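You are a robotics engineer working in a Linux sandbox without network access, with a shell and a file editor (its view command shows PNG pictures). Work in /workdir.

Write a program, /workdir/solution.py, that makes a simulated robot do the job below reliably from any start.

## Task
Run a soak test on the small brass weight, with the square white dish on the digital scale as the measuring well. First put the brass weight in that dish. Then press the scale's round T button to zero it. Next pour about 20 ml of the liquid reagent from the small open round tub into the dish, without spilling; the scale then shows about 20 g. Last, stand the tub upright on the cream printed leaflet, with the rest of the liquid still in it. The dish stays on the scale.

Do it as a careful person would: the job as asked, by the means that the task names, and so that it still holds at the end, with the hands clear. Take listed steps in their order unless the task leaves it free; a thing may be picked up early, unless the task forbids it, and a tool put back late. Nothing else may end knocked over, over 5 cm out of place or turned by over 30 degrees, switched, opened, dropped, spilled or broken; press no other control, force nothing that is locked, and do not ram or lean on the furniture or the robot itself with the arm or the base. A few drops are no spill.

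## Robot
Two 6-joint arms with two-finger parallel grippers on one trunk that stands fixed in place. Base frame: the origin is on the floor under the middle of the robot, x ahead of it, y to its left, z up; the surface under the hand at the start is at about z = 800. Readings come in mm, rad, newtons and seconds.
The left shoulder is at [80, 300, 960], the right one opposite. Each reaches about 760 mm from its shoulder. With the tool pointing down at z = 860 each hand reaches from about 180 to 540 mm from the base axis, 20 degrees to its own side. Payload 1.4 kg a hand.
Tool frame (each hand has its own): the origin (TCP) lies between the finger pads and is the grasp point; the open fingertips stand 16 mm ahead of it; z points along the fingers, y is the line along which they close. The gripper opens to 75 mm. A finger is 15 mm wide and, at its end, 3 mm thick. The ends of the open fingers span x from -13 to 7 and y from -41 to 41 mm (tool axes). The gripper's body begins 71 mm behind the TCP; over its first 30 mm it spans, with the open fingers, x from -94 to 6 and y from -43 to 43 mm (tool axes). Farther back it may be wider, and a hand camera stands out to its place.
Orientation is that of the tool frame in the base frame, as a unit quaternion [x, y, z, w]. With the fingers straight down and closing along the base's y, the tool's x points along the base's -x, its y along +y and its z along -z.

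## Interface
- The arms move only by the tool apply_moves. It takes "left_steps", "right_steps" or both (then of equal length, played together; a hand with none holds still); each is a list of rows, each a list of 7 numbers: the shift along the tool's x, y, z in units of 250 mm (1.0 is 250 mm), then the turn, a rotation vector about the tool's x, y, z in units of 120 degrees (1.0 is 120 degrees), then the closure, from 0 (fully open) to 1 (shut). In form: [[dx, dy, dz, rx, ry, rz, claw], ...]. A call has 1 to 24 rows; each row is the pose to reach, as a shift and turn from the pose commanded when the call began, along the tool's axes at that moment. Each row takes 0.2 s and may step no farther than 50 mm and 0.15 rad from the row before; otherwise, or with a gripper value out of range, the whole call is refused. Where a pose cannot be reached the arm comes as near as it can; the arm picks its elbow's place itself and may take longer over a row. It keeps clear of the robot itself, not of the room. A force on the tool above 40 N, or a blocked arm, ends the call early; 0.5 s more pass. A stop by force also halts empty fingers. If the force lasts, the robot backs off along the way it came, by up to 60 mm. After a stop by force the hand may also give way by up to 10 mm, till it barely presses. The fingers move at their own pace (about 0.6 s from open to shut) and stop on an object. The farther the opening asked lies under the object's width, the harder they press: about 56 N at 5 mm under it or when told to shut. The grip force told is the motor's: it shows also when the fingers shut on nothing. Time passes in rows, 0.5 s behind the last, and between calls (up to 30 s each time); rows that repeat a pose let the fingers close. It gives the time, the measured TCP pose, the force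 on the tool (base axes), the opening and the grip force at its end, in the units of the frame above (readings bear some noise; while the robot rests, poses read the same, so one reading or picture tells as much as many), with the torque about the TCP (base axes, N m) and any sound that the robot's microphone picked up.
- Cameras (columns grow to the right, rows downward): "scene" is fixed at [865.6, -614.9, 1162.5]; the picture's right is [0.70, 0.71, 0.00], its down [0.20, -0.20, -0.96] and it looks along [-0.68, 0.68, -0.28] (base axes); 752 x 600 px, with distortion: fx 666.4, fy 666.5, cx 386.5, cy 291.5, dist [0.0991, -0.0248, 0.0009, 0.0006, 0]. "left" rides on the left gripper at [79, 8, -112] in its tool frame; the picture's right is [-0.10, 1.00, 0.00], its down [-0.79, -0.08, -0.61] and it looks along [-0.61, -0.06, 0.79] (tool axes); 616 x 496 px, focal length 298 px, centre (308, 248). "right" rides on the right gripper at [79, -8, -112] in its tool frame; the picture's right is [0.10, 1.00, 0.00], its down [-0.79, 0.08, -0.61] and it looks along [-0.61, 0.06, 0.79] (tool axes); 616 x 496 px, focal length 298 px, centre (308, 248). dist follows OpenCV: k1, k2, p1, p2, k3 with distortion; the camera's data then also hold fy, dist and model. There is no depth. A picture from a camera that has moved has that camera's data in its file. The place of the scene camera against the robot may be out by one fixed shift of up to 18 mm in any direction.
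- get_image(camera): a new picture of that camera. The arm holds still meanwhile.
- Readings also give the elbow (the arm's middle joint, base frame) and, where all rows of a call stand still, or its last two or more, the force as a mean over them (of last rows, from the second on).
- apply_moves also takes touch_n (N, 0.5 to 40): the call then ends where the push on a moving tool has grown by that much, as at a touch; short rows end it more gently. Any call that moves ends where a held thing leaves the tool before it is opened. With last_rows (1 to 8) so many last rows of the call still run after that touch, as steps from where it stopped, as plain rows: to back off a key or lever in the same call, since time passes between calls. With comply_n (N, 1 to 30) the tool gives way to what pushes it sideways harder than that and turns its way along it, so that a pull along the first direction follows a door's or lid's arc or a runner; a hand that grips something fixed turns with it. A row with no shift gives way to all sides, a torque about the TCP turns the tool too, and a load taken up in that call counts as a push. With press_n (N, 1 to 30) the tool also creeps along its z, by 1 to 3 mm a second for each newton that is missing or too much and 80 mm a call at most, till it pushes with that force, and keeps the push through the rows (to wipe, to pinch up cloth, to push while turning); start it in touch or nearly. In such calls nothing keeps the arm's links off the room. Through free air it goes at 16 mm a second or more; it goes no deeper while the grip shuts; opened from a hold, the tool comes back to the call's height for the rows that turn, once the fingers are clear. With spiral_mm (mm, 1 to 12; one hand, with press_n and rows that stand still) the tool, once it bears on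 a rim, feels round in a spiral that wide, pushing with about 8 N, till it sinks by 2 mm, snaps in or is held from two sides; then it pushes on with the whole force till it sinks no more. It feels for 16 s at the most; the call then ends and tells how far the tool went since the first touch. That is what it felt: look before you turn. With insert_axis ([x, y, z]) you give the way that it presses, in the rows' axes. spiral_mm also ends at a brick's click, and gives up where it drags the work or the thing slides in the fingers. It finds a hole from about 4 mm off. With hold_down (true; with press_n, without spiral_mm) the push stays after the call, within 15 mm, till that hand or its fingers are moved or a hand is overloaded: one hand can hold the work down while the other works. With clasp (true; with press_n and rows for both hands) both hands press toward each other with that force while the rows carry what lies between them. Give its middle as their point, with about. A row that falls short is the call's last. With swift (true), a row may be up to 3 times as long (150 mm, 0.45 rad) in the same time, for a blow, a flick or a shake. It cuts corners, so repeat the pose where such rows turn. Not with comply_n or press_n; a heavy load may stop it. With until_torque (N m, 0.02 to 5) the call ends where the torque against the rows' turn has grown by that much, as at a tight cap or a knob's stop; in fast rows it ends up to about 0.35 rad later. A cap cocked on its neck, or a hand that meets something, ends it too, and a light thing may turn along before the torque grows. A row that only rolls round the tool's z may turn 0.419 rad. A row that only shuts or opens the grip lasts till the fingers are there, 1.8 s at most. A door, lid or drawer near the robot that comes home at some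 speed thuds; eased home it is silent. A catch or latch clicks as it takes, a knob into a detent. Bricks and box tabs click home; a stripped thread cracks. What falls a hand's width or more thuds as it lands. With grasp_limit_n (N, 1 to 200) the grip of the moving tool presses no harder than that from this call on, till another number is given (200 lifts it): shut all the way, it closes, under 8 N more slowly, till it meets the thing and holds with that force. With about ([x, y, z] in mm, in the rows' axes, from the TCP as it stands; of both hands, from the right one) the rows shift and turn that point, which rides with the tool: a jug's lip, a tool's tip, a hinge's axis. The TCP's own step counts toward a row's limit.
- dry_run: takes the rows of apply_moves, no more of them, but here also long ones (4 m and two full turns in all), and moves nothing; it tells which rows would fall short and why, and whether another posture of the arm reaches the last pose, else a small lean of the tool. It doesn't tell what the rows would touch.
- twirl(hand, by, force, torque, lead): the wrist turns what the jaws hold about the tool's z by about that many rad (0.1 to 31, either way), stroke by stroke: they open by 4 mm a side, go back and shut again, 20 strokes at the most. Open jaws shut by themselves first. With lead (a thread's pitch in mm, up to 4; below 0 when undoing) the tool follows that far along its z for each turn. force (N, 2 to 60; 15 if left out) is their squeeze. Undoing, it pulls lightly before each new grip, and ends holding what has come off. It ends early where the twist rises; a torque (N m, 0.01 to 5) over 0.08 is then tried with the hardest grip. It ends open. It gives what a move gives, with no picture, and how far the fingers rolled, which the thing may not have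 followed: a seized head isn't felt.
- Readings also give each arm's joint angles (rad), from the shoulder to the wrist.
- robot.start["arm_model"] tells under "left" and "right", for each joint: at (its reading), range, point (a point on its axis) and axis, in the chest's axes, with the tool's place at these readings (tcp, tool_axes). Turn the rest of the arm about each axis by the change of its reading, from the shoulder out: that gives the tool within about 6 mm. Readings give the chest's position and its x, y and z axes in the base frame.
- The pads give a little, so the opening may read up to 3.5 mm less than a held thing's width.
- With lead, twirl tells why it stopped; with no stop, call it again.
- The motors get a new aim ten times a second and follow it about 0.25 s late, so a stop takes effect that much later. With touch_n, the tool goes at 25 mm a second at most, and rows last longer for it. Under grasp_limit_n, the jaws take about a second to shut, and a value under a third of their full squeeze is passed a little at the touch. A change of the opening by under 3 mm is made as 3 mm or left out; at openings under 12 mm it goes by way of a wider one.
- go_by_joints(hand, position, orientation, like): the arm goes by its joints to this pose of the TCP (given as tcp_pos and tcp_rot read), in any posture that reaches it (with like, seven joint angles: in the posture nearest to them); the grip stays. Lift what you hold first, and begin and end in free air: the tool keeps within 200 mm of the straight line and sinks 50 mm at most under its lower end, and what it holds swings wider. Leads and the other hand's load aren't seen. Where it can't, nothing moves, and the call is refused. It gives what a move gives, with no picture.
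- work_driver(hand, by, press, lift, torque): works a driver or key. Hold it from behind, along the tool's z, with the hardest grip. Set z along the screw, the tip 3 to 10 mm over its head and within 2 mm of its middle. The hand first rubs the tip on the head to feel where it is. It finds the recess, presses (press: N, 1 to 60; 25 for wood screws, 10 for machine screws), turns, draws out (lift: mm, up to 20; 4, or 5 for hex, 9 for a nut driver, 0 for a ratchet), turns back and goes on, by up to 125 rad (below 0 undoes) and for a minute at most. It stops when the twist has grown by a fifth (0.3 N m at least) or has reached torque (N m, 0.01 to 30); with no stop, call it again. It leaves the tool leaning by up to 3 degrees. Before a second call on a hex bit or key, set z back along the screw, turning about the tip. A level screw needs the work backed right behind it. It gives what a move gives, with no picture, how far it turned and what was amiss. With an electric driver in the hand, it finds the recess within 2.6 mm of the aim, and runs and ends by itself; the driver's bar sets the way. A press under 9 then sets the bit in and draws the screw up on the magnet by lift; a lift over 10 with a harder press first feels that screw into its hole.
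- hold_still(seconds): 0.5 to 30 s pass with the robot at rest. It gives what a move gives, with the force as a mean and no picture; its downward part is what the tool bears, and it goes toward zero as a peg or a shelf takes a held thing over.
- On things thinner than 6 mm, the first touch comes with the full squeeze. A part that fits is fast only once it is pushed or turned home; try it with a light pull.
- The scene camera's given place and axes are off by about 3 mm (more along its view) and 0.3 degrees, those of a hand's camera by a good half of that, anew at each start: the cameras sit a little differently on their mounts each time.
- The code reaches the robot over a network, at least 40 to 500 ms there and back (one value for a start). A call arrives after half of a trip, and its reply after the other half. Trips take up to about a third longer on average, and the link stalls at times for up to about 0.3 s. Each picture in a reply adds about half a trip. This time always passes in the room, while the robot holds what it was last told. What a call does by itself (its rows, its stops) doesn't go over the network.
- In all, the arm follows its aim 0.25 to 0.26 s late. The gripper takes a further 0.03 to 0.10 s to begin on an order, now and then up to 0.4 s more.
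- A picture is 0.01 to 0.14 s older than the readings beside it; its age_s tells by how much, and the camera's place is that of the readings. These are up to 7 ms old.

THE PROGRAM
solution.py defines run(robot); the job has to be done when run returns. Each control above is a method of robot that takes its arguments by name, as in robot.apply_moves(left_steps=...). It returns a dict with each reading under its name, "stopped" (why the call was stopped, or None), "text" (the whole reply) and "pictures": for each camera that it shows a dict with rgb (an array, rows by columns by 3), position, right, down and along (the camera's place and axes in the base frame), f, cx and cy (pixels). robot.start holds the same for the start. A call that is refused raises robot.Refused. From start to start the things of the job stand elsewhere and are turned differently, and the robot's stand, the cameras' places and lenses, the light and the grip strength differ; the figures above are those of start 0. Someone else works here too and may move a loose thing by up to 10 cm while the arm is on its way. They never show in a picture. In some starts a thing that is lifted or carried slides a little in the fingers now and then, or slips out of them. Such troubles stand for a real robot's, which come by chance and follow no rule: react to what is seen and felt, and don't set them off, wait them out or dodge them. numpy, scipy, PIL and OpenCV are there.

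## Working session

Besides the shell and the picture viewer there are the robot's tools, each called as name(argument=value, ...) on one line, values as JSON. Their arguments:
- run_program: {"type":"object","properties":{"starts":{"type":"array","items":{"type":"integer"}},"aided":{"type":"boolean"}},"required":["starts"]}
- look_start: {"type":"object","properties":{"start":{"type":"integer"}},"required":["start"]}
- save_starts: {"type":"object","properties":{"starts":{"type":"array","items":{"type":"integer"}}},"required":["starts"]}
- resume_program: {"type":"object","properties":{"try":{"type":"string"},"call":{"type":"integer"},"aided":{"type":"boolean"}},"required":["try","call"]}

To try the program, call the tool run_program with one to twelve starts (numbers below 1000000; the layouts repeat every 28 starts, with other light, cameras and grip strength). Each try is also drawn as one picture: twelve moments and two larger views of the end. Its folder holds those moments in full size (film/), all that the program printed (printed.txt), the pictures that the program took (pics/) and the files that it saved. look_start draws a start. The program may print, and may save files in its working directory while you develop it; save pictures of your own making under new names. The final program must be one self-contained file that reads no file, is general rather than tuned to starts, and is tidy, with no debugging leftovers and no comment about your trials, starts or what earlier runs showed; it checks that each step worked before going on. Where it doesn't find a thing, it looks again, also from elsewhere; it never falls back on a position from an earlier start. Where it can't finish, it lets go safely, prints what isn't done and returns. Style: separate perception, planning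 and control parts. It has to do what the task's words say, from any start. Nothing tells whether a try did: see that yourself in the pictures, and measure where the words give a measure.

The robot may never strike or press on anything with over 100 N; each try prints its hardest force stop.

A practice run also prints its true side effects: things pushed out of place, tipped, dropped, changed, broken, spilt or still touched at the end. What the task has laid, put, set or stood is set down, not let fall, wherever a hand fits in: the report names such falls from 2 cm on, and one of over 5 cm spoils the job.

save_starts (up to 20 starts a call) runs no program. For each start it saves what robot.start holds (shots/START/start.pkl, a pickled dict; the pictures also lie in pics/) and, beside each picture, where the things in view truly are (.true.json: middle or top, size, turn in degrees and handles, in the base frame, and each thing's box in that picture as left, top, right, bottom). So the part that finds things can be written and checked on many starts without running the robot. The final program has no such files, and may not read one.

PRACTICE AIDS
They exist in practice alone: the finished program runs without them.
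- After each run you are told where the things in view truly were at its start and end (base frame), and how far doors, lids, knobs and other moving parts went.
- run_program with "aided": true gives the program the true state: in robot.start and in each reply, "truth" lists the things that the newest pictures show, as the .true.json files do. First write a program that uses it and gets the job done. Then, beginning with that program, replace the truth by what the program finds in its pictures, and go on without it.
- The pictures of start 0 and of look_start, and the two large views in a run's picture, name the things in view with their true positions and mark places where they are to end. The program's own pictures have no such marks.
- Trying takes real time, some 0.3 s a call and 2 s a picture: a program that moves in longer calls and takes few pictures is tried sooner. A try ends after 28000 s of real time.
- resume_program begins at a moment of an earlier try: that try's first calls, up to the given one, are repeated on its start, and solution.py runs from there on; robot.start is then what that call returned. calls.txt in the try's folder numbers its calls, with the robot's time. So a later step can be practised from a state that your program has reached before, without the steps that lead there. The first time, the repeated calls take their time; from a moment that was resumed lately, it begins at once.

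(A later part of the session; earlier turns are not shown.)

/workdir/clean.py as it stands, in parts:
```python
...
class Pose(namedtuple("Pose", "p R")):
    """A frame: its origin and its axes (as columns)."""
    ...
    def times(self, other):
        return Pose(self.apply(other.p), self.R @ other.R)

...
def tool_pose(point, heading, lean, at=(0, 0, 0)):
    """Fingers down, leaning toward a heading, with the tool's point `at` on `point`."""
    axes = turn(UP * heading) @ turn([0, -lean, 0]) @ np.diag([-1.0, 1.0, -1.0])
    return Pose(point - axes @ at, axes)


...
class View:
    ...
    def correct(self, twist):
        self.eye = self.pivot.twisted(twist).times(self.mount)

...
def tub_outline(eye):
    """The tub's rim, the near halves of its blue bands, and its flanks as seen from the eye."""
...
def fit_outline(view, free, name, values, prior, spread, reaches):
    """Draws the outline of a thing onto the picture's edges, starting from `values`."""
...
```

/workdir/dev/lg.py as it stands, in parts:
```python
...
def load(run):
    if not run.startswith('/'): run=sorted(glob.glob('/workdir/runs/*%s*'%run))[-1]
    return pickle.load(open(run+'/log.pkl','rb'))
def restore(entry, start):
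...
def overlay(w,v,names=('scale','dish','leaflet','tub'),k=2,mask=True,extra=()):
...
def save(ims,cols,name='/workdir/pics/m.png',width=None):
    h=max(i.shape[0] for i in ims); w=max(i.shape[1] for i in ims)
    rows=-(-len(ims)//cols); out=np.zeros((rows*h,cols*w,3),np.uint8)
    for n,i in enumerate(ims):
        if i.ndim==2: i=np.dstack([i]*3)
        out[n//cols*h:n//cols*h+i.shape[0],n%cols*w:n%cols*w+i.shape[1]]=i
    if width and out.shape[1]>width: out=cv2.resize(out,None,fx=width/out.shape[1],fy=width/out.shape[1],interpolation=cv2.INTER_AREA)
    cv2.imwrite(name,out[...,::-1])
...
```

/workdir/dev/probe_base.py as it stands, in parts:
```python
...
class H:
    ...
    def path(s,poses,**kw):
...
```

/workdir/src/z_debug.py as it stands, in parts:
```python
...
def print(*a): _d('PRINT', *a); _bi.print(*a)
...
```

```bash
cd /workdir && grep -v "saw" runs/011_start132/debug.txt | cut -c1-170 | sed -n 55,190p
```

```text
  view left 17
   pour (array([ 459.2, -186.5]), np.float64(-51.14379663129308), -70.0)
113.5 move left [242.4 -54.4 878.4] left [ 2.3 -4.1  2.1] [-0.3 -0.8 -0.2] w 74.9 q3 2.47 F [1.4, -2.1, -0.2]
  view left 18
122.4 move left [242.8 -54.5 878.4] left [-0.5 -0.5  1.3] [-0.1  0.1  0.1] w 74.9 q3 2.46 F [-2.9, 4.2, 1.1]
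124.6 move left [255.9 -79.9 858.4] left [0.5 0.9 0.1] [-0.1  0.2  0. ] w 74.9 q3 2.36 F [0.3, 2.9, 0.2]
  view left 19
134.8 move left [ 274.6 -116.4  829.7] left [-0.2 -0.4 -0.8] [0.  0.2 0. ] w 74.9 q3 2.22 F [-2.4, 3.2, 1.1]
  view left 20
   grip 64.4 15.4
148.9 move left [ 275.1 -117.7  860.4] left [ 2.1 -4.7  8.8] [-1.9 -1.  -0.2] w 65.2 q3 2.19 F [1.1, -1.3, -3.8]
  view left 21
   hold [-3.2  0.4 31.3] [ 0.2 -0.1 -0.1]
   pour (array([ 468.9, -198. ]), np.float64(-51.13483053576581), -78.0)
158.9 move left [ 273.  -113.1  882. ] left [ 0.  -0.7  2.8] [-0.1 -0.  -0. ] w 65.2 q3 2.15 F [-0.4, -0.4, -4.9]
164.5 move left [ 488.3 -169.2  887.3] left [ 0.5  0.9 -6.4] [0.7 0.3 0. ] w 64.4 q3 1.19 F [-4.7, 5.2, -1.1]
  view scene 22
   read 19 0.95 0.79
  view left 24
  view scene 25
  view left 26
   hold [-3.2  0.4 31.3] [ 0.2 -0.1 -0.1]
   pour (array([ 469. , -198.5]), np.float64(-51.155630096895194), -78.0)
182.6 move left [ 488.4 -169.7  887.3] left [-2.   1.9 -6.4] [ 0.6  0.4 -0.2] w 64.4 q3 1.17 F [-5.7, 6.7, 0.4]
184.1 move left [ 488.4 -169.7  887.3] left [-3.1  3.  -5.6] [1.1 1.1 0.2] w 64.4 q3 1.19 F [1.1, -2.7, 2.2]
185.6 move left [ 488.4 -169.7  887.3] left [-3.1  2.8 -5.3] [1.1 1.1 0.1] w 64.4 q3 1.19 F [1.3, -2.5, 2.3]
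187.1 move left [ 488.4 -169.7  887.3] left [-1.8  2.1 -4.6] [0.7 0.7 0.1] w 64.4 q3 1.18 F [-2.0, 1.9, 2.7]
   TILT 0.0 19
  view scene 27
   read 44 0.57 0.09
  view scene 29
   read 44 0.59 0.04
193.5 move left [ 488.4 -169.7  887.3] left [-1.4  1.6 -4.1] [0.4 0.4 0.1] w 64.4 q3 1.18 F [-1.9, 2.2, 2.2]
PRINT Trying to pour 20 g into the dish: the display cannot be followed.
   pour (array([ 469. , -198.6]), np.float64(-51.163065599048984), -78.0)
195.1 move left [ 488.4 -169.9  887.3] left [-1.1  1.2 -3.2] [ 0.3  0.3 -0. ] w 64.4 q3 1.18 F [-2.2, 2.6, 2.6]
199.1 move right [ 397.  -340.1  938.4] left [-0.5  0.1  1.6] [ 0.1 -0.4  0.1] w 0.0 q3 1.97 F [-0.7, 1.2, 0.6]
  view right 31
   read 61 0.45 0.00
202.2 move right [ 308.9 -365.2 1006.1] left [ 0.6 -1.4 -2.1] [-0.3  0.4 -0.2] w 0.0 q3 2.06 F [2.2, 0.2, 0.9]
  view right 33
   read 60 0.51 0.11
205.7 move right [ 411.9 -351.4  938.4] left [3.1 0.  6.5] [ 0.2 -1.1  0. ] w 0.0 q3 1.75 F [-4.5, 2.4, -1.8]
  view right 35
   read 60 0.44 0.01
208.5 move right [ 387.  -352.7  927.3] left [ 0.2 -0.7 -0.4] [ 0.   0.  -0.4] w 0.0 q3 2.07 F [2.0, -1.1, 0.8]
  view right 37
   read 60 0.43 0.05
211.4 move right [ 332.1 -350.9  952.3] left [-1.1  0.2 -1.8] [-0.2  0.4  0.1] w 0.0 q3 2.34 F [4.1, -1.1, -0.8]
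  view right 39
   read 80 0.36 0.03
214.9 move right [ 405.5 -366.2  927.3] left [2.9 1.7 1.5] [ 0.5 -0.2  0.6] w 0.0 q3 1.78 F [-3.4, 2.1, -0.1]
  view right 41
   read 64 0.47 0.05
220.1 move right [ 306.3 -343.5 1050. ] left [-1.1 -1.7  1.2] [-0.8 -0.7 -0.6] w 0.0 q3 1.61 F [-2.1, -0.9, -2.3]
  view scene 43
   read 84 0.46 0.06
  view left 45
   read 81 0.36 0.05
PRINT Trying to pour 20 g into the dish: the display cannot be read.
   pour (array([ 468.9, -198.8]), np.float64(-51.181835859966895), -78.0)
230.2 move left [ 488.3 -170.1  887.3] left [-0.5 -0.  -0.1] [ 0.  -0.  -0.1] w 64.4 q3 1.18 F [-0.3, 1.3, 3.3]
234.1 move right [ 396.9 -340.2  938.4] left [-3.3  1.2 -5.1] [0.9 0.7 0.1] w 0.0 q3 1.96 F [0.4, 1.2, 1.5]
  view right 47
   read 91 0.44 0.07
237.0 move right [ 308.7 -365.3 1006.1] left [-0.2 -0.3 -1.8] [-0.2  0.6 -0.4] w 0.0 q3 2.06 F [1.4, -0.1, -0.1]
  view right 49
   read 46 0.45 0.01
247.3 move right [ 411.7 -351.6  938.4] left [ 4.4 -0.3  6. ] [ 0.  -1.5  0.3] w 0.0 q3 1.75 F [-0.5, -0.7, 1.2]
  view right 51
   read 49 0.49 0.05
250.2 move right [ 386.9 -352.8  927.3] left [-0.1 -1.3 -0.3] [ 0.1  0.2 -0.2] w 0.0 q3 2.08 F [1.7, -2.0, 0.5]
  view right 53
   read 66 0.41 0.01
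253.1 move right [ 332.  -351.   952.3] left [ 1.2 -0.7 -1.4] [-0.6 -0.  -0.2] w 0.0 q3 2.34 F [2.6, -2.8, 1.6]
  view right 55
   read 65 0.43 0.13
256.7 move right [ 405.3 -366.3  927.3] left [-0.9  2.2  3.2] [ 0.9 -0.4 -0. ] w 0.0 q3 1.77 F [-6.1, 3.6, -2.3]
  view right 57
   read 44 0.50 0.07
261.9 move right [ 306.3 -343.5 1050. ] left [-1.1 -1.4  0.5] [-0.8  0.3 -0.1] w 0.0 q3 1.62 F [-2.6, 0.0, -1.9]
  view scene 59
   read 49 0.58 0.03
  view left 61
   read 61 0.28 0.01
PRINT Trying to pour 20 g into the dish: the display cannot be read.
   pour (array([ 468.8, -198.9]), np.float64(-51.1912738726386), -78.0)
271.9 move left [ 488.2 -170.1  887.3] left [-0.1  1.3  0.5] [0.2 0.3 0.1] w 64.4 q3 1.18 F [-2.3, 1.9, 2.3]
275.8 move right [ 396.7 -340.3  938.4] left [ 0.1  0.5 -1.7] [ 0.6 -0.2  0.1] w 0.0 q3 1.97 F [-0.4, 1.6, 0.4]
  view right 63
   read 40 0.40 0.04
278.7 move right [ 308.6 -365.3 1006.1] left [-1.7  0.3 -3. ] [ 0.1  0.8 -0.3] w 0.0 q3 2.06 F [2.0, -0.3, 1.1]
  view right 65
   read 44 0.43 0.05
282.1 move right [ 411.6 -351.6  938.4] left [ 4.4 -1.1  4.5] [-0.1 -1.   0.5] w 0.0 q3 1.76 F [-4.0, 1.5, -1.0]
  view right 67
   read 42 0.44 0.04
284.9 move right [ 386.8 -352.9  927.3] left [-0.1 -0.9 -0.3] [ 0.1 -0.2 -0.4] w 0.0 q3 2.07 F [3.1, -2.1, 0.5]
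  view right 69
   read 66 0.39 0.01
287.6 move right [ 331.9 -351.   952.3] left [-0.6  0.8 -2.3] [-0.1  0.5  0. ] w 0.0 q3 2.34 F [2.1, -1.5, 1.3]
  view right 71
   read 64 0.43 0.04
291.1 move right [ 405.2 -366.4  927.3] left [1.3 1.3 3.9] [ 0.4 -0.4  0. ] w 0.0 q3 1.77 F [-3.9, 2.2, -0.4]
  view right 73
   read 42 0.49 0.07
296.4 move right [ 306.3 -343.5 1050. ] left [-0.9 -2.3 -0.4] [-0.5 -0.2 -0.3] w 0.0 q3 1.61 F [-0.8, -0.2, -0.3]
  view scene 75
   read 60 0.59 0.03
  view left 77
   read 67 0.24 0.05
PRINT Trying to pour 20 g into the dish: the display cannot be read.
   pour (array([ 468.7, -198.9]), np.float64(-51.2002357234042), -78.0)
307.0 move left [ 488.1 -170.2  887.3] left [-1.  -0.8 -0.3] [-0.1  0.1  0. ] w 64.4 q3 1.18 F [-1.2, 0.6, 0.1]
310.9 move right [ 396.6 -340.3  938.4] left [-1.4  1.1 -3. ] [0.4 0.4 0. ] w 0.0 q3 1.97 F [0.2, -0.4, 1.0]
  view right 79
   read 69 0.41 0.08
313.7 move right [ 308.5 -365.4 1006.1] left [-0.9 -0.1 -3.2] [0.1 0.9 0. ] w 0.0 q3 2.06 F [1.9, 0.7, 1.1]
  view right 81
   read 69 0.46 0.05
317.1 move right [ 411.5 -351.7  938.4] left [4.1 0.8 5.3] [ 0.  -1.3  0.3] w 0.0 q3 1.75 F [-4.2, 0.4, 0.2]
  view right 83
   read 83 0.51 0.28
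319.9 move right [ 386.7 -352.9  927.3] left [ 0.2 -1.2  0.9] [-0.3  0.1 -0.4] w 0.0 q3 2.07 F [3.3, -1.9, 0.5]
  view right 85
   read 40 0.40 0.04
326.5 move right [ 331.7 -351.1  952.3] left [-1.4 -0.9 -2.8] [-0.4  0.5 -0.2] w 0.0 q3 2.34 F [2.2, -2.2, 1.6]
  view right 87
   read 61 0.43 0.21
330.0 move right [ 405.1 -366.4  927.3] left [2.4 1.1 2.3] [ 0.8 -0.9  0.1] w 0.0 q3 1.77 F [-5.9, 3.3, -1.4]
  view right 89
   read 61 0.47 0.12
335.2 move right [ 306.3 -343.5 1050. ] left [-1.7 -0.8  0.6] [-0.5  0.  -0.1] w 0.0 q3 1.62 F [-3.0, -0.9, -3.4]
  view scene 91
   read 83 0.53 0.11
  view left 93
```

View /workdir/runs/011_start132/film.png

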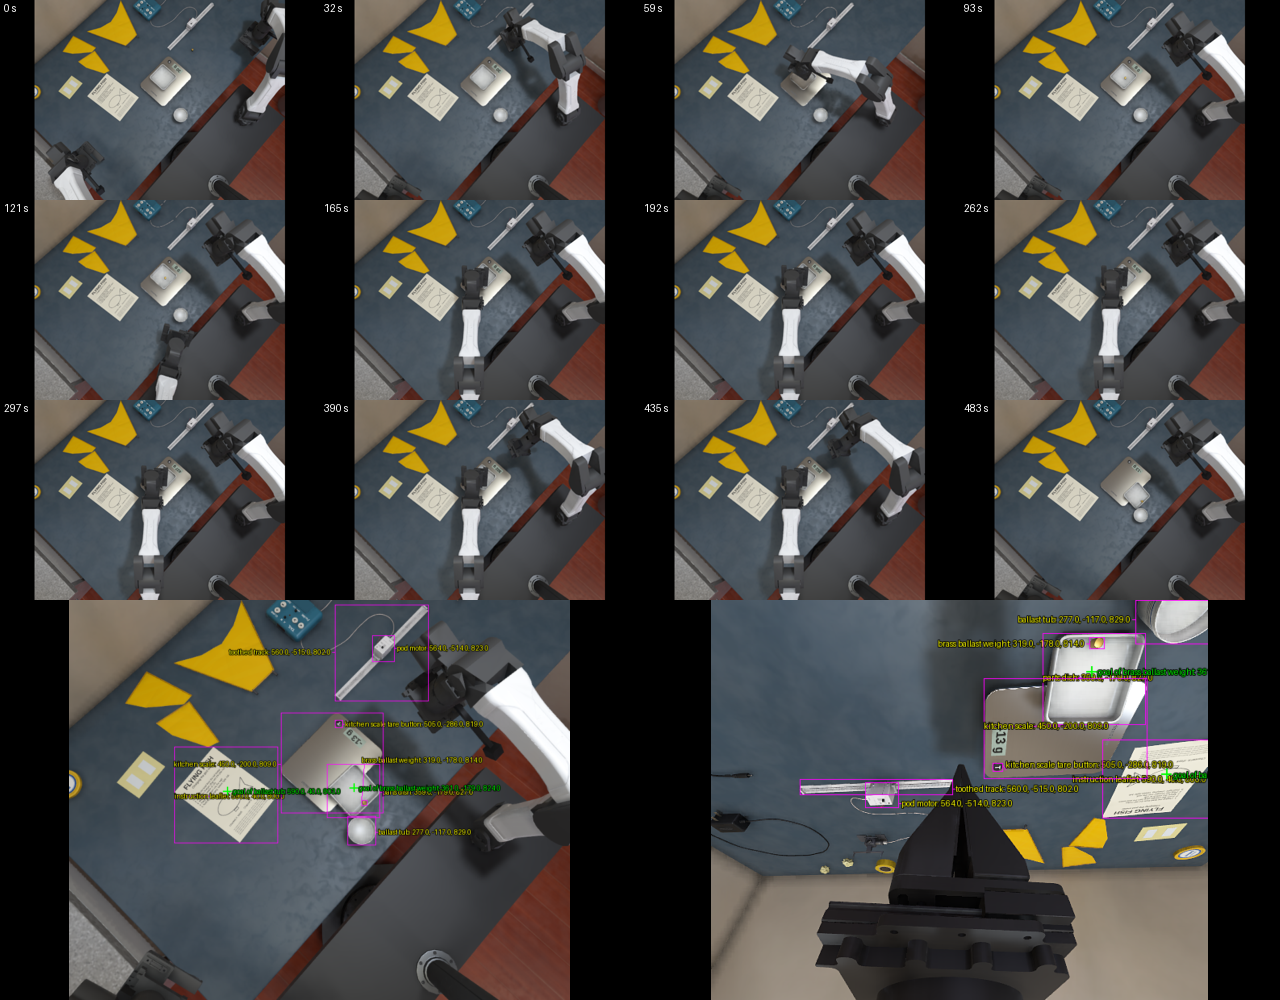

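```bash
cd /workdir && python3 dev/lg.py 011_start132 21 22 26 27 31 33; grep -n "saw" runs/011_start132/debug.txt | sed -n 30,62p | cut -c1-150
```

```text
67:   saw right leaflet 1.00/0.79 [587.7  38.5] err [-2.1 -4.2 -1.5] [-1.7  1.6  2. ]
68:   saw right weight 1.00/1.00 [ 458.4 -205.8] err [-2.1 -4.2 -1.5] [-1.7  1.6  2. ]
71:   saw right scale 0.97/0.79 [ 447.2 -201.2] err [-1.6 -3.9 -0.9] [-1.7  1.5  2. ]
72:   saw right dish 1.00/1.00 [ 468.7 -205.7] err [-1.6 -3.9 -1. ] [-1.7  1.5  2. ]
73:   saw right leaflet 1.00/0.99 [587.7  38.6] err [-1.5 -3.8 -1. ] [-1.7  1.6  2. ]
76:   saw right scale 0.92/0.49 [ 447.  -201.3] err [-3.  -0.9 -0.2] [-0.8  1.8  2.3]
77:   saw right dish 0.89/0.88 [ 468.4 -205.7] err [-2.9 -0.9 -0.3] [-0.7  1.9  2.3]
80:   saw right scale 0.91/0.45 [ 447.  -201.2] err [-3.1 -0.8 -0.6] [-0.7  1.8  2.4]
81:   saw right dish 1.00/0.74 [ 468.4 -205.7] err [-3.1 -0.8 -0.5] [-0.7  1.9  2.4]
88:   saw scene scale 0.85/1.00 [ 447.  -201.5] err [-1.3 -4.6 -5.7] [-0.3  0.1 -0. ]
93:   saw left scale 0.83/0.72 [ 446.5 -202.7] err [-4.6 -1.5 -1.6] [-0.5 -0.3 -0.8]
94:   saw left dish 1.00/1.00 [ 467.7 -207.3] err [-4.6 -1.3 -1.5] [-0.5 -0.3 -0.8]
97:   saw left scale 0.92/0.58 [ 447.  -202.5] err [-4.7 -2.1 -3. ] [-0.5  0.  -0.4]
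98:   saw left dish 1.00/0.47 [ 468.3 -207. ] err [-4.6 -2.  -3. ] [-0.5  0.  -0.4]
99:   saw left tub 0.96/1.00 [ 275.8 -119.3] err [-4.1 -2.7 -4. ] [-0.6 -0.1 -0.4]
103:   saw left scale 0.97/0.36 [ 447.9 -202.8] err [-5.2 -1.8  0.4] [-0.4 -0.5 -1.2]
104:   saw left tub 0.89/1.00 [ 276.2 -119.3] err [-5.5 -1.7 -0.4] [-0.5 -0.7 -1.2]
108:   saw left tub 0.88/1.00 [ 276.1 -119.3] err [-4.  -0.6 -0.6] [-0.4 -0.7 -1.1]
111:   saw left tub 0.96/0.92 [ 276.1 -119.3] err [-3.6  0.  -0.5] [-0.4 -0.7 -1.1]
120:   saw scene scale 0.84/0.75 [ 447.6 -202.8] err [-0.6 -4.6 -5.5] [-0.4  0.1 -0.1]
124:   saw scene scale 0.83/0.76 [ 447.7 -202.9] err [-0.7 -4.3 -5.3] [-0.4  0.1 -0.1]
125:   saw scene dish 0.97/0.44 [ 468.9 -207.8] err [-1.1 -3.7 -6. ] [-0.4  0.  -0.1]
135:   saw scene scale 0.86/0.75 [ 447.7 -203.3] err [-1.2 -3.4 -5.8] [-0.4  0.  -0.1]
138:   saw scene scale 0.85/0.75 [ 447.7 -203.3] err [-1.3 -3.2 -5.7] [-0.5  0.  -0.1]
146:   saw right scale 0.91/0.86 [ 447.8 -203.5] err [-0.5  0.6 -1.1] [-0.2  0.5  1.8]
150:   saw right scale 0.89/0.86 [ 447.8 -203.5] err [-0.3  0.6 -1.5] [-0.2  0.8  1.8]
154:   saw right scale 0.89/0.84 [ 447.7 -203.4] err [-0.3 -0.3 -0. ] [0.2 0.2 1.8]
158:   saw right scale 0.83/0.81 [ 447.6 -203.5] err [ 0.3  1.2 -1.3] [-0.2  0.2  1.7]
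162:   saw right scale 0.86/0.88 [ 447.6 -203.4] err [ 0.2  0.6 -2.5] [-0.5  0.7  1.6]
166:   saw right scale 0.82/0.80 [ 447.6 -203.4] err [0.6 0.7 0.2] [ 0.2 -0.1  1.6]
170:   saw scene scale 0.84/0.76 [ 447.6 -203.5] err [-1.6 -3.1 -5.5] [-0.5  0.  -0.1]
179:   saw right scale 0.91/0.85 [ 447.6 -203.6] err [-0.5  0.4 -1.2] [-0.3  0.5  1.9]
183:   saw right scale 0.87/0.86 [ 447.6 -203.5] err [-0.4  0.6 -1.4] [-0.2  0.8  1.8]
```

View /workdir/pics/m.png

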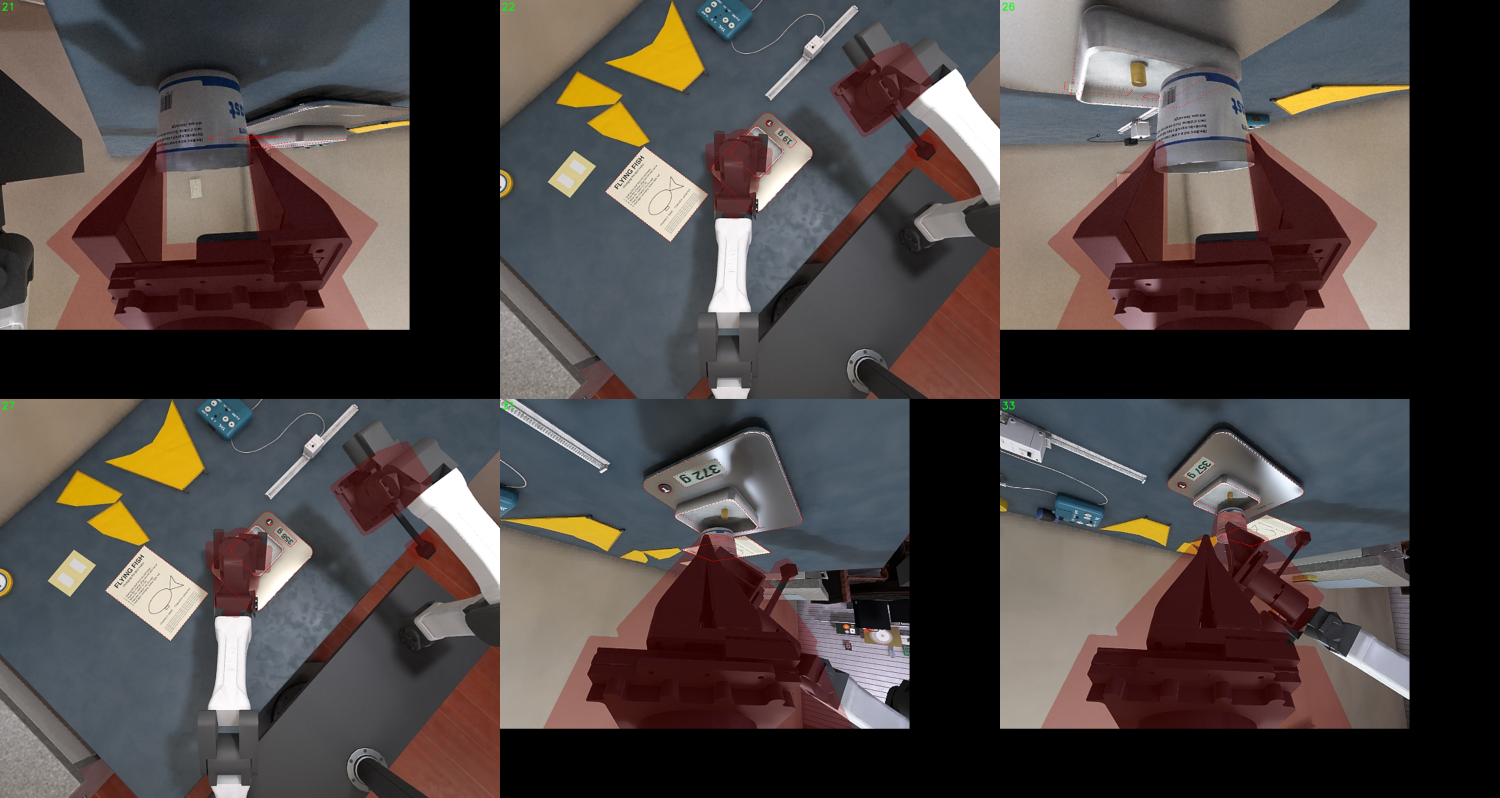

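```bash
cd /workdir && cat > /tmp/t.py <<'E'
import sys; sys.path.insert(0,'/workdir/dev')
from lg import *
import itertools
log,start=load('011_start132'); ims=[]
DEG=S.DEG
for i in (20,21,26):
    w,v,rd=restore(log[i],start)
    hold=S.tool_pose(S.UP*31,0,55*DEG,S.TUB_GRIP)
    foot=S.Pose(S.UP*800,np.eye(3)); v.pivot=foot.times(hold)
    spread=np.diag(np.r_[10,2,10,4*DEG,12*DEG,0.1*DEG,[1e-3]*3]**2)
    best=[]
    for x,rise,p in itertools.product((0,8,-8),(0,8,16,24,-8),(0,10,-10,20,-20)):
        f=S.fit_outline(v,v.free,'tub',np.r_[x,0,rise,0,p*DEG,np.zeros(4)],np.zeros(9),spread,(12,8,5,3,2,2))
        if f: best.append((f.share,f.seen,f.values))
    best.sort(key=lambda b:-b[0]); print(i,[(round(b[0],2),round(b[1],2),b[2][:3].round(1),(b[2][3:6]/DEG).round(1)) for b in best[:3]])
    v.correct(best[0][2][:6]); P=S.tub_outline(v.eye.p)[:,:3]
    im=overlay(w,v,names=(),k=3,extra=[P]); ims.append(im[150:1000,500:1350])
save(ims,3,width=1500)
E
python3 /tmp/t.py
```

```text
20 [(np.float64(0.96), np.float64(0.92), array([-0. ,  0.4,  1.7]), array([ 0.3, -0.1,  0. ])), (np.float64(0.96), np.float64(0.92), array([-0. ,  0.4,  1.6]), array([ 0.4, -0.1,  0. ])), (np.float64(0.96), np.float64(0.92), array([-0. ,  0.4,  1.7]), array([ 0.3, -0.1,  0. ]))]
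21 [(np.float64(0.91), np.float64(0.75), array([ 3.1,  0.6, 18.4]), array([0.1, 3. , 0. ])), (np.float64(0.91), np.float64(0.75), array([ 3.2,  0.6, 18.4]), array([0., 3., 0.])), (np.float64(0.91), np.float64(0.75), array([ 3.1,  0.7, 18.4]), array([0.1, 2.9, 0. ]))]
26 [(np.float64(0.91), np.float64(0.75), array([ 4.1,  0.7, 19.4]), array([-0.1,  8.9, -0. ])), (np.float64(0.9), np.float64(0.75), array([ 4. ,  0.7, 19.4]), array([-0.1,  8.9, -0. ])), (np.float64(0.9), np.float64(0.75), array([ 4. ,  0.7, 19.4]), array([-0.1,  8.9, -0. ]))]
```

View /workdir/pics/m.png

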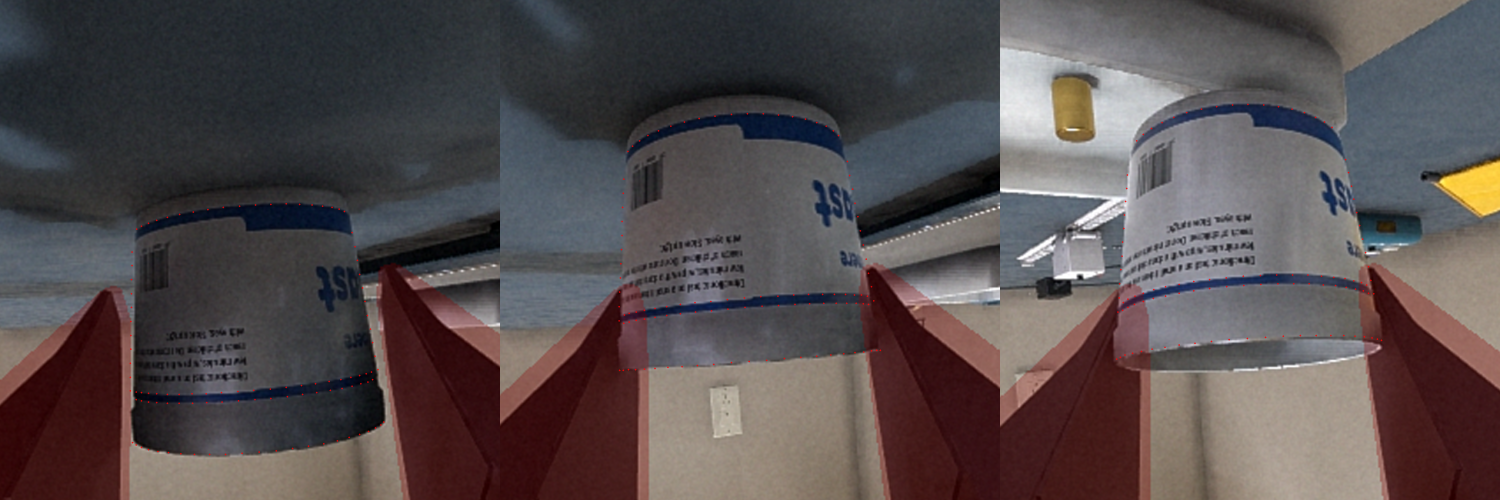

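```bash
cd /workdir && ls runs/010_start118; for r in runs/009* runs/010* runs/011*; do echo $r; grep -E "grip|hold|SETBACK.*(left the|slip)" $r/debug.txt | cut -c1-90 | tr '\n' ';' | sed 's/  */ /g' | cut -c1-700; echo; done; grep -n "grip(" runs/010_start118/*.py
```

```text
calls.txt
debug.txt
film
film.png
log.pkl
moves.pkl
pics
printed.txt
solution.py
runs/009_start112
 grip 9.5 24.5; grip 63.8 15.9; hold [-0.6 0.1 31.2] [ 0.6 -0.2 -0.4]; hold [-0. -2. 31.2] [ 0.4 0.1 -0.4]; hold [ 0.2 -2.2 31.1] [ 0.4 0.3 -0.4]; hold [-0.1 -2. 31. ] [ 0.5 0.2 -0.4]; hold [-0.5 -2. 31.2] [ 0.4 0.5 -0.4]; hold [-0.4 -2.2 31. ] [ 0.2 0.6 -0.4];

runs/010_start115
 grip 9.8 29.1; grip 64.2 15.7; hold [-2.9 -1.9 30.2] [ 0. -0.2 -0. ]; hold [-2.1 0.7 30. ] [ 0.2 -0.3 -0. ]; hold [-2.2 0.9 30.3] [ 0.3 0.1 -0. ]; hold [-2.2 0.9 30.2] [ 0.3 0.1 -0. ]; hold [-2.8 1.4 30.1] [ 0.4 0.9 -0. ]; hold [-2.8 1.1 30. ] [ 0.4 1. -0. ];

runs/010_start118
 grip 9.7 28.0; grip 64.5 16.8; hold [-4.2 1.1 28.6] [ 0.3 0.1 -0.2]; hold [-3.8 0.1 28.5] [ 0.4 0.6 -0.2]; hold [-4.3 0.5 28.8] [ 0.5 1.4 -0.2];SETBACK the left hand was stopped in row 14 (left hand): the held thing left the tool; the;SETBACK the tub has left the fingers; grip 64.0 15.7; hold [-2.1 -2.2 29.5] [-0.3 0.4 0.2]; hold [-0.9 -0.9 29.2] [-0.4 0.9 0.2]; hold [-1.5 -0.7 29.3] [-0.4 2.5 0.2];SETBACK the left hand was stopped in row 5 (left hand): the held thing left the tool; the ;SETBACK the tub has left the fingers; grip 63.4 14.6; hold [-2.3 -1.2 30.5] [-0. -0.4 0. ]; hold [-1.5 -0.7 29.7] [-0.4 0.6 0. ]; hold [-1.3 -0.5 29.9] [-0.4 0.6 0. ]; hold [-1.1 -0.6 30.1] [-0.4 0.6 0. ]; 

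runs/010_start124
 grip 9.9 27.6; grip 64.2 15.7; hold [-0.7 -3. 32.5] [-0.2 -0.1 0.1]; hold [-0.4 -0.8 31.6] [-0.5 0.6 0.1]; hold [-0.4 -0.6 31.2] [-0.4 0.7 0.1]; hold [-0.3 -0.7 31.3] [-0.4 0.8 0.1]; hold [-0.1 -0.6 31.2] [-0.5 1.2 0.1]; hold [-0. -0.7 31.4] [-0.4 1. 0.1];

runs/010_start129
 grip 9.4 27.1; grip 58.1 9.6; hold [-27.4 -2. 35.8] [ 0.4 2.3 -0.3]; hold [-27.8 -0.6 35.8] [ 0.5 2.2 -0.3]; hold [-27.3 -0.4 35.9] [ 0.4 3.4 -0.3]; hold [-27.7 -0.3 36. ] [ 0.4 3.5 -0.3]; hold [-27.9 -0.2 36. ] [ 0.4 3.3 -0.3];

runs/010_start132
 grip 9.7 28.1; grip 64.4 16.1; hold [-2.3 -0. 31.6] [ 0.2 -0.1 -0.1]; hold [-2. 1.1 31.6] [ 1. -0.1 -0.1]; hold [-1.9 1.1 31.9] [ 0.9 0.2 -0.1]; hold [-2.1 1. 31.6] [ 1. 0.5 -0.1]; hold [-1.8 1.1 31.4] [ 1. 0.4 -0.1];

runs/010_start141
 grip 9.9 13.7; grip 63.2 13.2; hold [-3.4 -0.7 30.3] [ 0. -0.3 -0. ]; hold [-2.2 -0.8 30.2] [ 0. -0.1 -0. ]; hold [-2.3 -0.5 30.5] [ 0.1 0.4 -0. ]; hold [-1.8 -0.4 30.1] [ 0.1 0.7 -0. ]; hold [-2.4 -0.5 30.3] [ 0.1 1.5 -0. ]; hold [-2.6 -0.5 30.5] [ 0. 1.4 -0. ];

runs/011_start129
 grip 9.8 28.6; grip 63.2 15.0; hold [-2. -0.5 29.7] [-0. 0.3 -0.1]; hold [-0.7 -0.3 29.1] [ 0.5 2.9 -0.1];

runs/011_start132
 grip 9.7 26.3; grip 64.4 15.4; hold [-3.2 0.4 31.3] [ 0.2 -0.1 -0.1]; hold [-3.2 0.4 31.3] [ 0.2 -0.1 -0.1];

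1042:    def grip(self, force):
1240:        arm.grip(15)
1336:        arm.grip(15)
```

```bash
cd /workdir && grep -v "saw" runs/011_start129/debug.txt | cut -c1-150 | sed -n 1,200p | grep -v "view scene"
```

```text
4.5 move right [ 397.6 -297.   950. ] left [-0.2  0.5 -1. ] [ 0.  -0.1 -0. ] w 74.9 q3 1.42 F [-0.8, 0.9, -1.5]
6.2 move left [396.2 297.2 950. ] left [-0.6  0.3  1.2] [-0.  -0.3  0.1] w 74.9 q3 1.42 F [-3.4, 0.4, -2.4]
8.5 move right [ 336.  -210.4 1090. ] left [ 0.  -0.4 -0.7] [-0.3  0.4  0.1] w 74.9 q3 1.44 F [1.5, -0.2, 0.7]
  view right 1
11.8 move left [ 336.   210.4 1090. ] left [ 0.1 -1.8 -1.6] [ 0.2  0.5 -0.1] w 74.9 q3 1.44 F [0.7, 1.4, -2.2]
  view left 2
15.0 move left [ 306.4  343.4 1050. ] left [-0.2  2.2  2.4] [ 0.2 -0.8  0.1] w 74.9 q3 1.57 F [-2.1, -1.5, -0.2]
17.5 move right [ 507.2 -205.6  994.9] left [-1.1 -0.4  1.3] [ 0.3 -0.1 -0.2] w 74.9 q3 1.09 F [-4.1, -0.5, -1.8]
  view right 3
21.2 move right [ 316.  -389.4  929.4] left [ 3.3 -0.9  1.8] [-0.3 -0.2  0.3] w 74.9 q3 2.22 F [3.2, -0.1, 0.3]
  view right 4
   weight hand right 14.999999999999998
24.6 move right [ 325.8 -402.2  861.6] left [-1.   1.1  1.4] [-0.1  0.1  0.2] w 40.2 q3 2.23 F [-2.5, 2.1, -0.1]
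  view right 5
26.3 move right [ 325.8 -402.5  830.6] left [ 2.6  0.3 -1.1] [ 0.2 -0.4 -0.1] w 40.2 q3 2.30 F [-1.0, 0.5, 2.3]
  view right 6
27.8 move right [ 326.  -402.4  826.6] left [ 0.2 -0.3  1.1] [-0.4 -0.3  0. ] w 40.2 q3 2.30 F [-1.0, -0.3, 1.8]
29.9 move right [ 325.7 -402.1  808.6] left [ -0.3   0.1 -11.9] [ 0.   0.1 -0.1] w 39.8 q3 2.31 F [-2.9, 1.5, 14.8]
   lower [8.9 8. ] left 3.9 [-1.8, -1.1, 5.4]
  view right 7
   grip 9.8 28.6
37.7 move right [ 328.3 -403.1  841. ] left [-1.5  0.1  1.9] [-0.2  0.4 -0. ] w 9.8 q3 2.27 F [0.0, 0.5, -2.4]
38.9 move right [ 329.8 -403.2  854.1] left [-0.1  0.1  0.1] [0.  0.1 0.1] w 9.8 q3 2.24 F [0.1, 0.2, -3.2]
44.2 move right [ 555.6 -205.4  871.6] left [-0.4 -1.2 -0.9] [-0.2 -0.1 -0.2] w 9.8 q3 0.93 F [-8.2, -1.3, -1.9]
  view right 8
46.5 move right [ 555.5 -205.1  849.6] left [ 2.2 -0.5  4.2] [ 0.3 -0.5 -0.3] w 9.8 q3 1.00 F [0.3, -0.3, -0.5]
48.6 move right [ 553.3 -204.6  829.6] left [ -1.6  -0.3 -11.6] [-0.2  0.5 -0. ] w 9.8 q3 1.02 F [4.9, 0.1, 7.1]
   lower [7.8 8. ] left 3.6 [-6.9, -1.3, 0.1]
53.4 move right [ 554.8 -204.   887. ] left [-0.1  0.7  0.8] [ 0.  -0.1 -0. ] w 27.7 q3 0.86 F [-4.2, -1.6, -1.2]
54.7 move right [ 542.5 -198.9  929.4] left [ 0.5 -1.6  0.3] [ 0.1 -0.4 -0.4] w 27.7 q3 1.10 F [-1.3, -0.8, -0.5]
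  view right 9
59.4 move right [ 485.9 -207.4  994.9] left [1.9 0.4 0.4] [-0.1 -0.3 -0. ] w 0.0 q3 1.25 F [4.7, 0.6, 0.3]
  view right 10
62.5 move right [ 600.4 -289.3  882.1] left [-4.2 -1.4 -3.6] [-0.1  1.1 -0.2] w 0.0 q3 0.70 F [1.7, 0.1, 1.9]
  view right 11
64.3 move right [ 600.4 -289.5  851.1] left [4.4 1.1 9.8] [-0.1 -1.6 -0. ] w 0.0 q3 0.83 F [1.5, 0.3, 1.0]
  view right 12
66.3 move right [ 600.5 -289.5  849.1] left [ 0.3  1.3 -0.8] [ 0.2 -0.   0.2] w 0.0 q3 0.84 F [4.5, 0.3, -2.0]
67.4 move right [ 600.5 -289.5  849.1] left [-1.1  0.3 -5.8] [0.1 0.5 0.1] w 0.0 q3 0.84 F [-3.8, 0.8, -1.7]
68.9 move right [ 600.5 -289.5  849.1] left [0.1 0.2 1.6] [-0.   0.2  0.1] w 0.0 q3 0.85 F [-5.4, -0.2, -0.9]
70.0 move right [ 600.5 -289.5  849.1] left [-1.9 -0.4 -5.1] [-0.1  0.5  0.1] w 0.0 q3 0.82 F [-8.0, 0.7, -0.3]
73.6 move right [ 602.4 -289.1  822. ] left [  0.4   0.1 -14.1] [-0.   0.5  0. ] w 0.0 q3 0.91 F [-5.1, 0.0, 5.6]
   lower [17.1 15. ] left -0.9 [-10.2, -0.4, 1.5]
76.2 move right [ 601.7 -289.5  877.2] left [-1.  -0.1  2. ] [ 0.  -0.1 -0.1] w 0.0 q3 0.73 F [-7.9, -0.7, -0.9]
79.7 move right [ 306.4 -343.4 1050. ] left [-3.  -0.1 -3. ] [ 0.2  0.8 -0.5] w 0.0 q3 1.61 F [3.0, 0.5, 2.3]
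   read 0 0.97 0.86
   pour (array([ 557.7, -184. ]), np.float64(-44.707194415589775), -86.0)
87.6 move left [451.4 -98.5 994.6] left [ 0.7  0.1 -8. ] [ 0.5  0.4 -0.3] w 74.9 q3 0.92 F [-5.0, 6.8, -3.2]
  view left 15
95.6 move left [468.6 -15.6 925. ] left [ 0.4 -0.4  9.6] [-0.7 -0.7  0.2] w 74.9 q3 1.22 F [0.8, -0.9, -0.8]
  view left 16
   pour (array([ 561.5, -211.4]), np.float64(10.621379443259832), 62.0)
106.6 move left [ 306.4  343.4 1050. ] left [-0.6 -2.8 -1.2] [-0.2 -0.1 -0. ] w 74.9 q3 1.56 F [-0.1, -1.1, -2.2]
111.5 move right [440.9 -68.4 878.4] left [1.6 2.8 4.2] [ 0.2 -0.4  0.4] w 74.9 q3 2.31 F [-1.7, -2.8, 2.0]
  view right 17
113.1 move right [440.4 -68.1 878.4] left [1.2 0.5 3.2] [ 0.1 -0.3 -0.2] w 74.9 q3 2.30 F [-2.5, -2.1, -0.5]
114.5 move right [440.4 -68.1 878.4] left [ 0.5 -0.9 -0.2] [ 0.3 -0.1 -0. ] w 74.9 q3 2.29 F [0.8, -0.5, -3.7]
116.6 move right [464.8 -53.1 858.4] left [-0.4 -0.1 -3.2] [-0.1  0.5  0.1] w 74.9 q3 2.20 F [-3.7, -1.6, 0.6]
  view right 18
118.3 move right [464.9 -53.1 858.4] left [0.8 0.3 0.7] [-0.  -0.1 -0.2] w 74.9 q3 2.20 F [-3.9, -1.7, 1.3]
120.8 move right [499.9 -31.8 829.7] left [-1.6  0.1  0.2] [ 0.  -0.1  0.2] w 74.9 q3 2.02 F [-4.0, -1.5, 1.0]
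  view right 19
   grip 63.2 15.0
127.1 move right [501.5 -32.1 857.6] left [ 5.2  3.7 12.2] [ 1.3 -1.8 -0. ] w 63.2 q3 2.00 F [-0.6, -0.1, -3.9]
  view right 20
   hold [-2.  -0.5 29.7] [-0.   0.3 -0.1]
   pour (array([ 560.9, -210.9]), np.float64(10.682147694119267), 62.0)
131.4 move right [496.5 -35.7 890.6] left [1.3 0.2 0.7] [ 0.1 -0.1  0.1] w 63.2 q3 1.95 F [-1.3, -0.6, -3.8]
136.9 move right [ 549.1 -243.8  890.6] left [ 0.9 -0.1  1. ] [ 0.  -0.4 -0. ] w 63.2 q3 2.07 F [-1.4, 0.8, -1.3]
138.2 move right [ 549.1 -243.8  885.7] left [-0.2  0.3 -3.5] [-0.1  0.5 -0. ] w 63.2 q3 2.08 F [0.1, 0.9, 2.1]
   read 0 0.96 0.78
  view right 23
  view right 25
   hold [-0.7 -0.3 29.1] [ 0.5  2.9 -0.1]
   pour (array([ 561. , -210.8]), np.float64(10.690991638091205), 62.0)
142.8 move right [ 550.5 -243.3  885.1] left [-1.1  0.3 -1.1] [-0.2  0.3  0.3] w 63.2 q3 2.02 F [-6.3, 0.7, -0.6]
   TILT 0.0 0
145.2 move right [ 549.4 -246.6  888.7] left [-1.4 -0.5 -0.2] [-0.3  0.3  0. ] w 63.2 q3 1.95 F [-4.0, -1.2, -1.5]
   read 0 0.95 0.82
   TILT 8.0 0
149.1 move right [ 548.6 -249.3  891.7] left [-0.3 -0.5 -1.6] [-0.4  0.1 -0.2] w 63.2 q3 1.89 F [-4.2, -1.6, -1.0]
   read 0 0.96 0.81
   TILT 16.0 0
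153.1 move right [ 548.  -251.3  894. ] left [ 0.5 -0.5  0.6] [ 0.  -0.2 -0.4] w 63.2 q3 1.82 F [-5.6, -1.3, -0.1]
   read 0 0.96 0.75
   TILT 24.0 0
156.3 move right [ 547.8 -251.8  894.6] left [ 0.  -0.7 -1.4] [0.1 0.2 0.1] w 63.2 q3 1.79 F [-5.4, -1.5, -0.6]
   read 0 0.96 0.73
   TILT 27.0 0
159.6 move right [ 547.7 -252.2  895.2] left [-0.3  0.1  1.5] [-0.3  0.   0.1] w 63.2 q3 1.77 F [-4.1, -1.7, -1.5]
   read 0 0.96 0.65
   TILT 30.0 0
162.9 move right [ 547.6 -252.5  895.6] left [-0.4  0.3  0.1] [0.  0.  0.2] w 63.2 q3 1.74 F [-4.4, -1.8, -1.6]
   read 0 0.96 0.65
   TILT 33.0 0
166.2 move right [ 547.5 -252.7  896. ] left [-0.7 -0.3  0.5] [-0.1  0.1 -0.2] w 63.2 q3 1.72 F [-4.6, -2.1, -2.2]
   read 0 0.96 0.70
   TILT 36.0 0
169.4 move right [ 547.5 -252.8  896.2] left [ 0.8 -0.4 -0. ] [ 0.1 -0.1 -0.1] w 63.2 q3 1.69 F [-4.9, -3.0, -1.0]
   read 0 0.96 0.67
   TILT 39.0 0
172.7 move right [ 547.5 -252.7  896.3] left [ 0.3 -0.2  0.2] [-0.3  0.2 -0.1] w 63.2 q3 1.67 F [-4.7, -1.5, -1.0]
   read 0 0.96 0.64
   TILT 42.0 0
176.0 move right [ 547.6 -252.6  896.4] left [-0.7  0.4 -1. ] [ 0.1 -0.1  0. ] w 63.2 q3 1.63 F [-3.6, -1.7, -1.7]
   read 0 0.96 0.65
   TILT 45.0 0
179.3 move right [ 547.7 -252.3  896.3] left [-0.3  0.6 -0.1] [-0.1  0.1  0.2] w 63.2 q3 1.61 F [-7.6, -4.1, -1.2]
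   read 0 0.96 0.65
   TILT 48.0 0
182.7 move right [ 547.8 -251.9  896. ] left [-0.4 -0.8  0.2] [ 0.2 -0.  -0. ] w 63.2 q3 1.58 F [-5.3, -3.6, -1.0]
   read 3 0.96 0.89
   read 4 0.96 0.95
   read 4 0.96 0.94
   TILT 51.0 4
   read 9 0.96 0.75
   read 10 0.95 0.71
   read 11 0.96 0.78
   read 11 0.96 0.79
   TILT 54.0 11
   read 14 0.95 0.79
   read 16 0.96 0.79
   read 17 0.95 0.62
   read 17 0.95 0.61
   TILT 56.2 17
   read 18 0.95 0.76
   read 19 0.95 0.83
   read 19 0.96 0.85
   TILT 56.7 19
   read 20 0.95 0.79
230.5 move right [ 547.5 -252.7  896.1] left [2.5 1.1 3.7] [ 1.3 -0.9  0.6] w 62.8 q3 1.70 F [5.1, 2.9, -1.2]
233.0 move right [ 548.5 -249.6  892. ] left [1.5 1.7 0.9] [ 0.2 -0.2  0.2] w 62.8 q3 1.89 F [5.3, 1.1, -1.9]
235.2 move right [ 550.5 -243.3  885.1] left [1.5 0.8 6.1] [ 0.1 -1.  -0.1] w 62.8 q3 2.02 F [2.7, 0.4, -1.1]
   read 21 0.95 0.80
PRINT Trying to stand the tub on the leaflet: the leaflet is out of reach.
PRINT Trying to stand the tub on the leaflet: the leaflet is out of reach.
PRINT Trying to stand the tub on the leaflet: the leaflet is out of reach.
PRINT Trying to stand the tub on the leaflet: the leaflet is out of reach.
PRINT Trying to stand the tub on the leaflet: the leaflet is out of reach.
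PRINT Trying to stand the tub on the leaflet: the leaflet is out of reach.
PRINT Trying to stand the tub on the leaflet: the leaflet is out of reach.
PRINT Trying to stand the tub on the leaflet: the leaflet is out of reach.
242.0 move right [ 549.  -244.2  884.6] left [-3.2 -0.4 -8.4] [-0.5  1.1  0.1] w 62.8 q3 2.00 F [4.5, 0.0, -4.5]
247.5 move right [501.5 -32.1 884.6] left [1.7 2.2 1.1] [ 0.2 -0.4  0.1] w 62.8 q3 1.97 F [-3.2, -3.2, -0.6]
249.4 move right [501.5 -32.1 854.6] left [-0.8 -1.2 -1.2] [-0.2  0.5 -0. ] w 62.8 q3 2.00 F [-0.2, -0.9, 2.3]
252.9 move right [502.3 -30.8 819.6] left [ -4.7  -3.2 -10.4] [-0.9  1.5  0. ] w 62.4 q3 2.03 F [0.8, -0.6, 2.2]
   lower [26.2] left 0.4 [1.9, 0.5, -1.4]
258.2 move right [463.1 -54.2 862.8] left [-1.6 -2.  -6.2] [-0.2  0.2 -0. ] w 74.5 q3 2.21 F [3.8, 2.6, -1.6]
261.0 move right [464.7 -52.2 939. ] left [-0.4  0.2  0.2] [-0.2  0.4 -0.1] w 74.5 q3 2.10 F [0.4, -0.6, -2.5]
264.5 move right [ 306.4 -343.4 1050. ] left [ 0.8 -0.4 -0.5] [-0.2 -0.2 -0.3] w 74.5 q3 1.63 F [-3.1, 1.8, -3.6]
PRINT Not done: stand the tub on the leaflet.
```

```bash
cd /workdir && grep -v "saw" runs/010_start118/debug.txt | grep -B9 -A3 "SETBACK the left hand was stopped" | cut -c1-170; grep -n "left the tool" -B3 runs/010_start118/calls.txt | cut -c1-220; sed -n 1,12p runs/011_start132/calls.txt | cut -c1-200
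```

```text
247.5 move left [499.7  97.4 853.6] left [ 4.4 -3.  10.2] [-0.6 -1.7 -0. ] w 64.5 q3 2.13 F [-0.1, -0.3, -4.0]
  view left 41
   hold [-4.3  0.5 28.8] [ 0.5  1.4 -0.2]
   pour (array([ 557. , -134.3]), np.float64(-41.650889849556606), -78.0)
256.3 move right [ 492.  -299.   953.7] left [-2.4  1.2 -1.3] [ 0.5 -0.1 -0.1] w 0.0 q3 1.53 F [-4.1, 1.7, -2.0]
  view right 42
   read right 0 1.85
258.4 move left [496.  100.  859.1] left [ 1.9 -1.2  7.5] [-0.4 -0.9  0.1] w 64.5 q3 2.12 F [-0.4, -0.1, -4.5]
   stop stopped in row 14 (left hand): the held thing left the tool; the commanded pose is now the [547.7 -29.2 891.6] [-3.4, 2.4, -1.0]
SETBACK the left hand was stopped in row 14 (left hand): the held thing left the tool; the commanded pose is now the measured one
265.8 move right [ 335.6 -210.3 1090. ] left [-1.5  1.6  1.9] [-0.5  0.1  0.1] w 0.0 q3 1.47 F [1.3, -0.7, -1.9]
   pour (array([ 557.1, -134.3]), np.float64(-41.65255706141904), -78.0)
268.8 move right [ 492.1 -299.   953.7] left [ 5.2 -4.3  6.1] [ 0.7 -1.5  0.1] w 0.0 q3 1.57 F [-6.8, 1.1, -1.8]
--
   pour (array([ 568.6, -144.4]), np.float64(-41.64384660461214), -86.0)
330.9 move right [ 492.5 -299.1  953.7] left [ 6.1 -3.5  7. ] [ 0.4 -1.7  0.1] w 0.0 q3 1.57 F [-5.1, 1.9, -1.3]
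  view right 54
   read right 0 1.54
333.7 move right [ 475.4 -276.1  953.7] left [-4.  -0.8 -4. ] [-0.5  0.4 -0.4] w 0.0 q3 1.78 F [4.6, -1.9, 1.4]
  view right 56
   read right 0 1.82
336.2 move left [520.7  14.  869.4] left [ 0.3 -0.4  0.6] [ 0. -0.  0.] w 64.0 q3 1.74 F [0.1, 0.1, -4.1]
   stop stopped in row 5 (left hand): the held thing left the tool; the commanded pose is now the  [530.7  -2.  890.5] [-1.2, 1.7, -0.7]
SETBACK the left hand was stopped in row 5 (left hand): the held thing left the tool; the commanded pose is now the measured one
340.7 move right [ 335.6 -210.3 1090. ] left [-4.3  3.4 -0.8] [-0.7  0.2 -0.3] w 0.0 q3 1.45 F [0.0, -0.1, -2.5]
   pour (array([ 568.6, -144.4]), np.float64(-41.643858028834885), -86.0)
344.0 move right [ 492.5 -299.1  953.7] left [ 5.5 -6.7  4.4] [ 0.8 -1.8 -0.1] w 0.0 q3 1.55 F [-4.9, 1.4, -0.3]
1 0.3 s get_image
2 5.0 s apply_moves
3 6.8 s apply_moves
4 11.2 s apply_moves
5 11.6 s get_image
6 14.7 s apply_moves
7 15.0 s get_image
8 16.5 s hold_still
9 16.8 s get_image
10 19.9 s apply_moves
11 22.2 s apply_moves
12 22.6 s get_image
```

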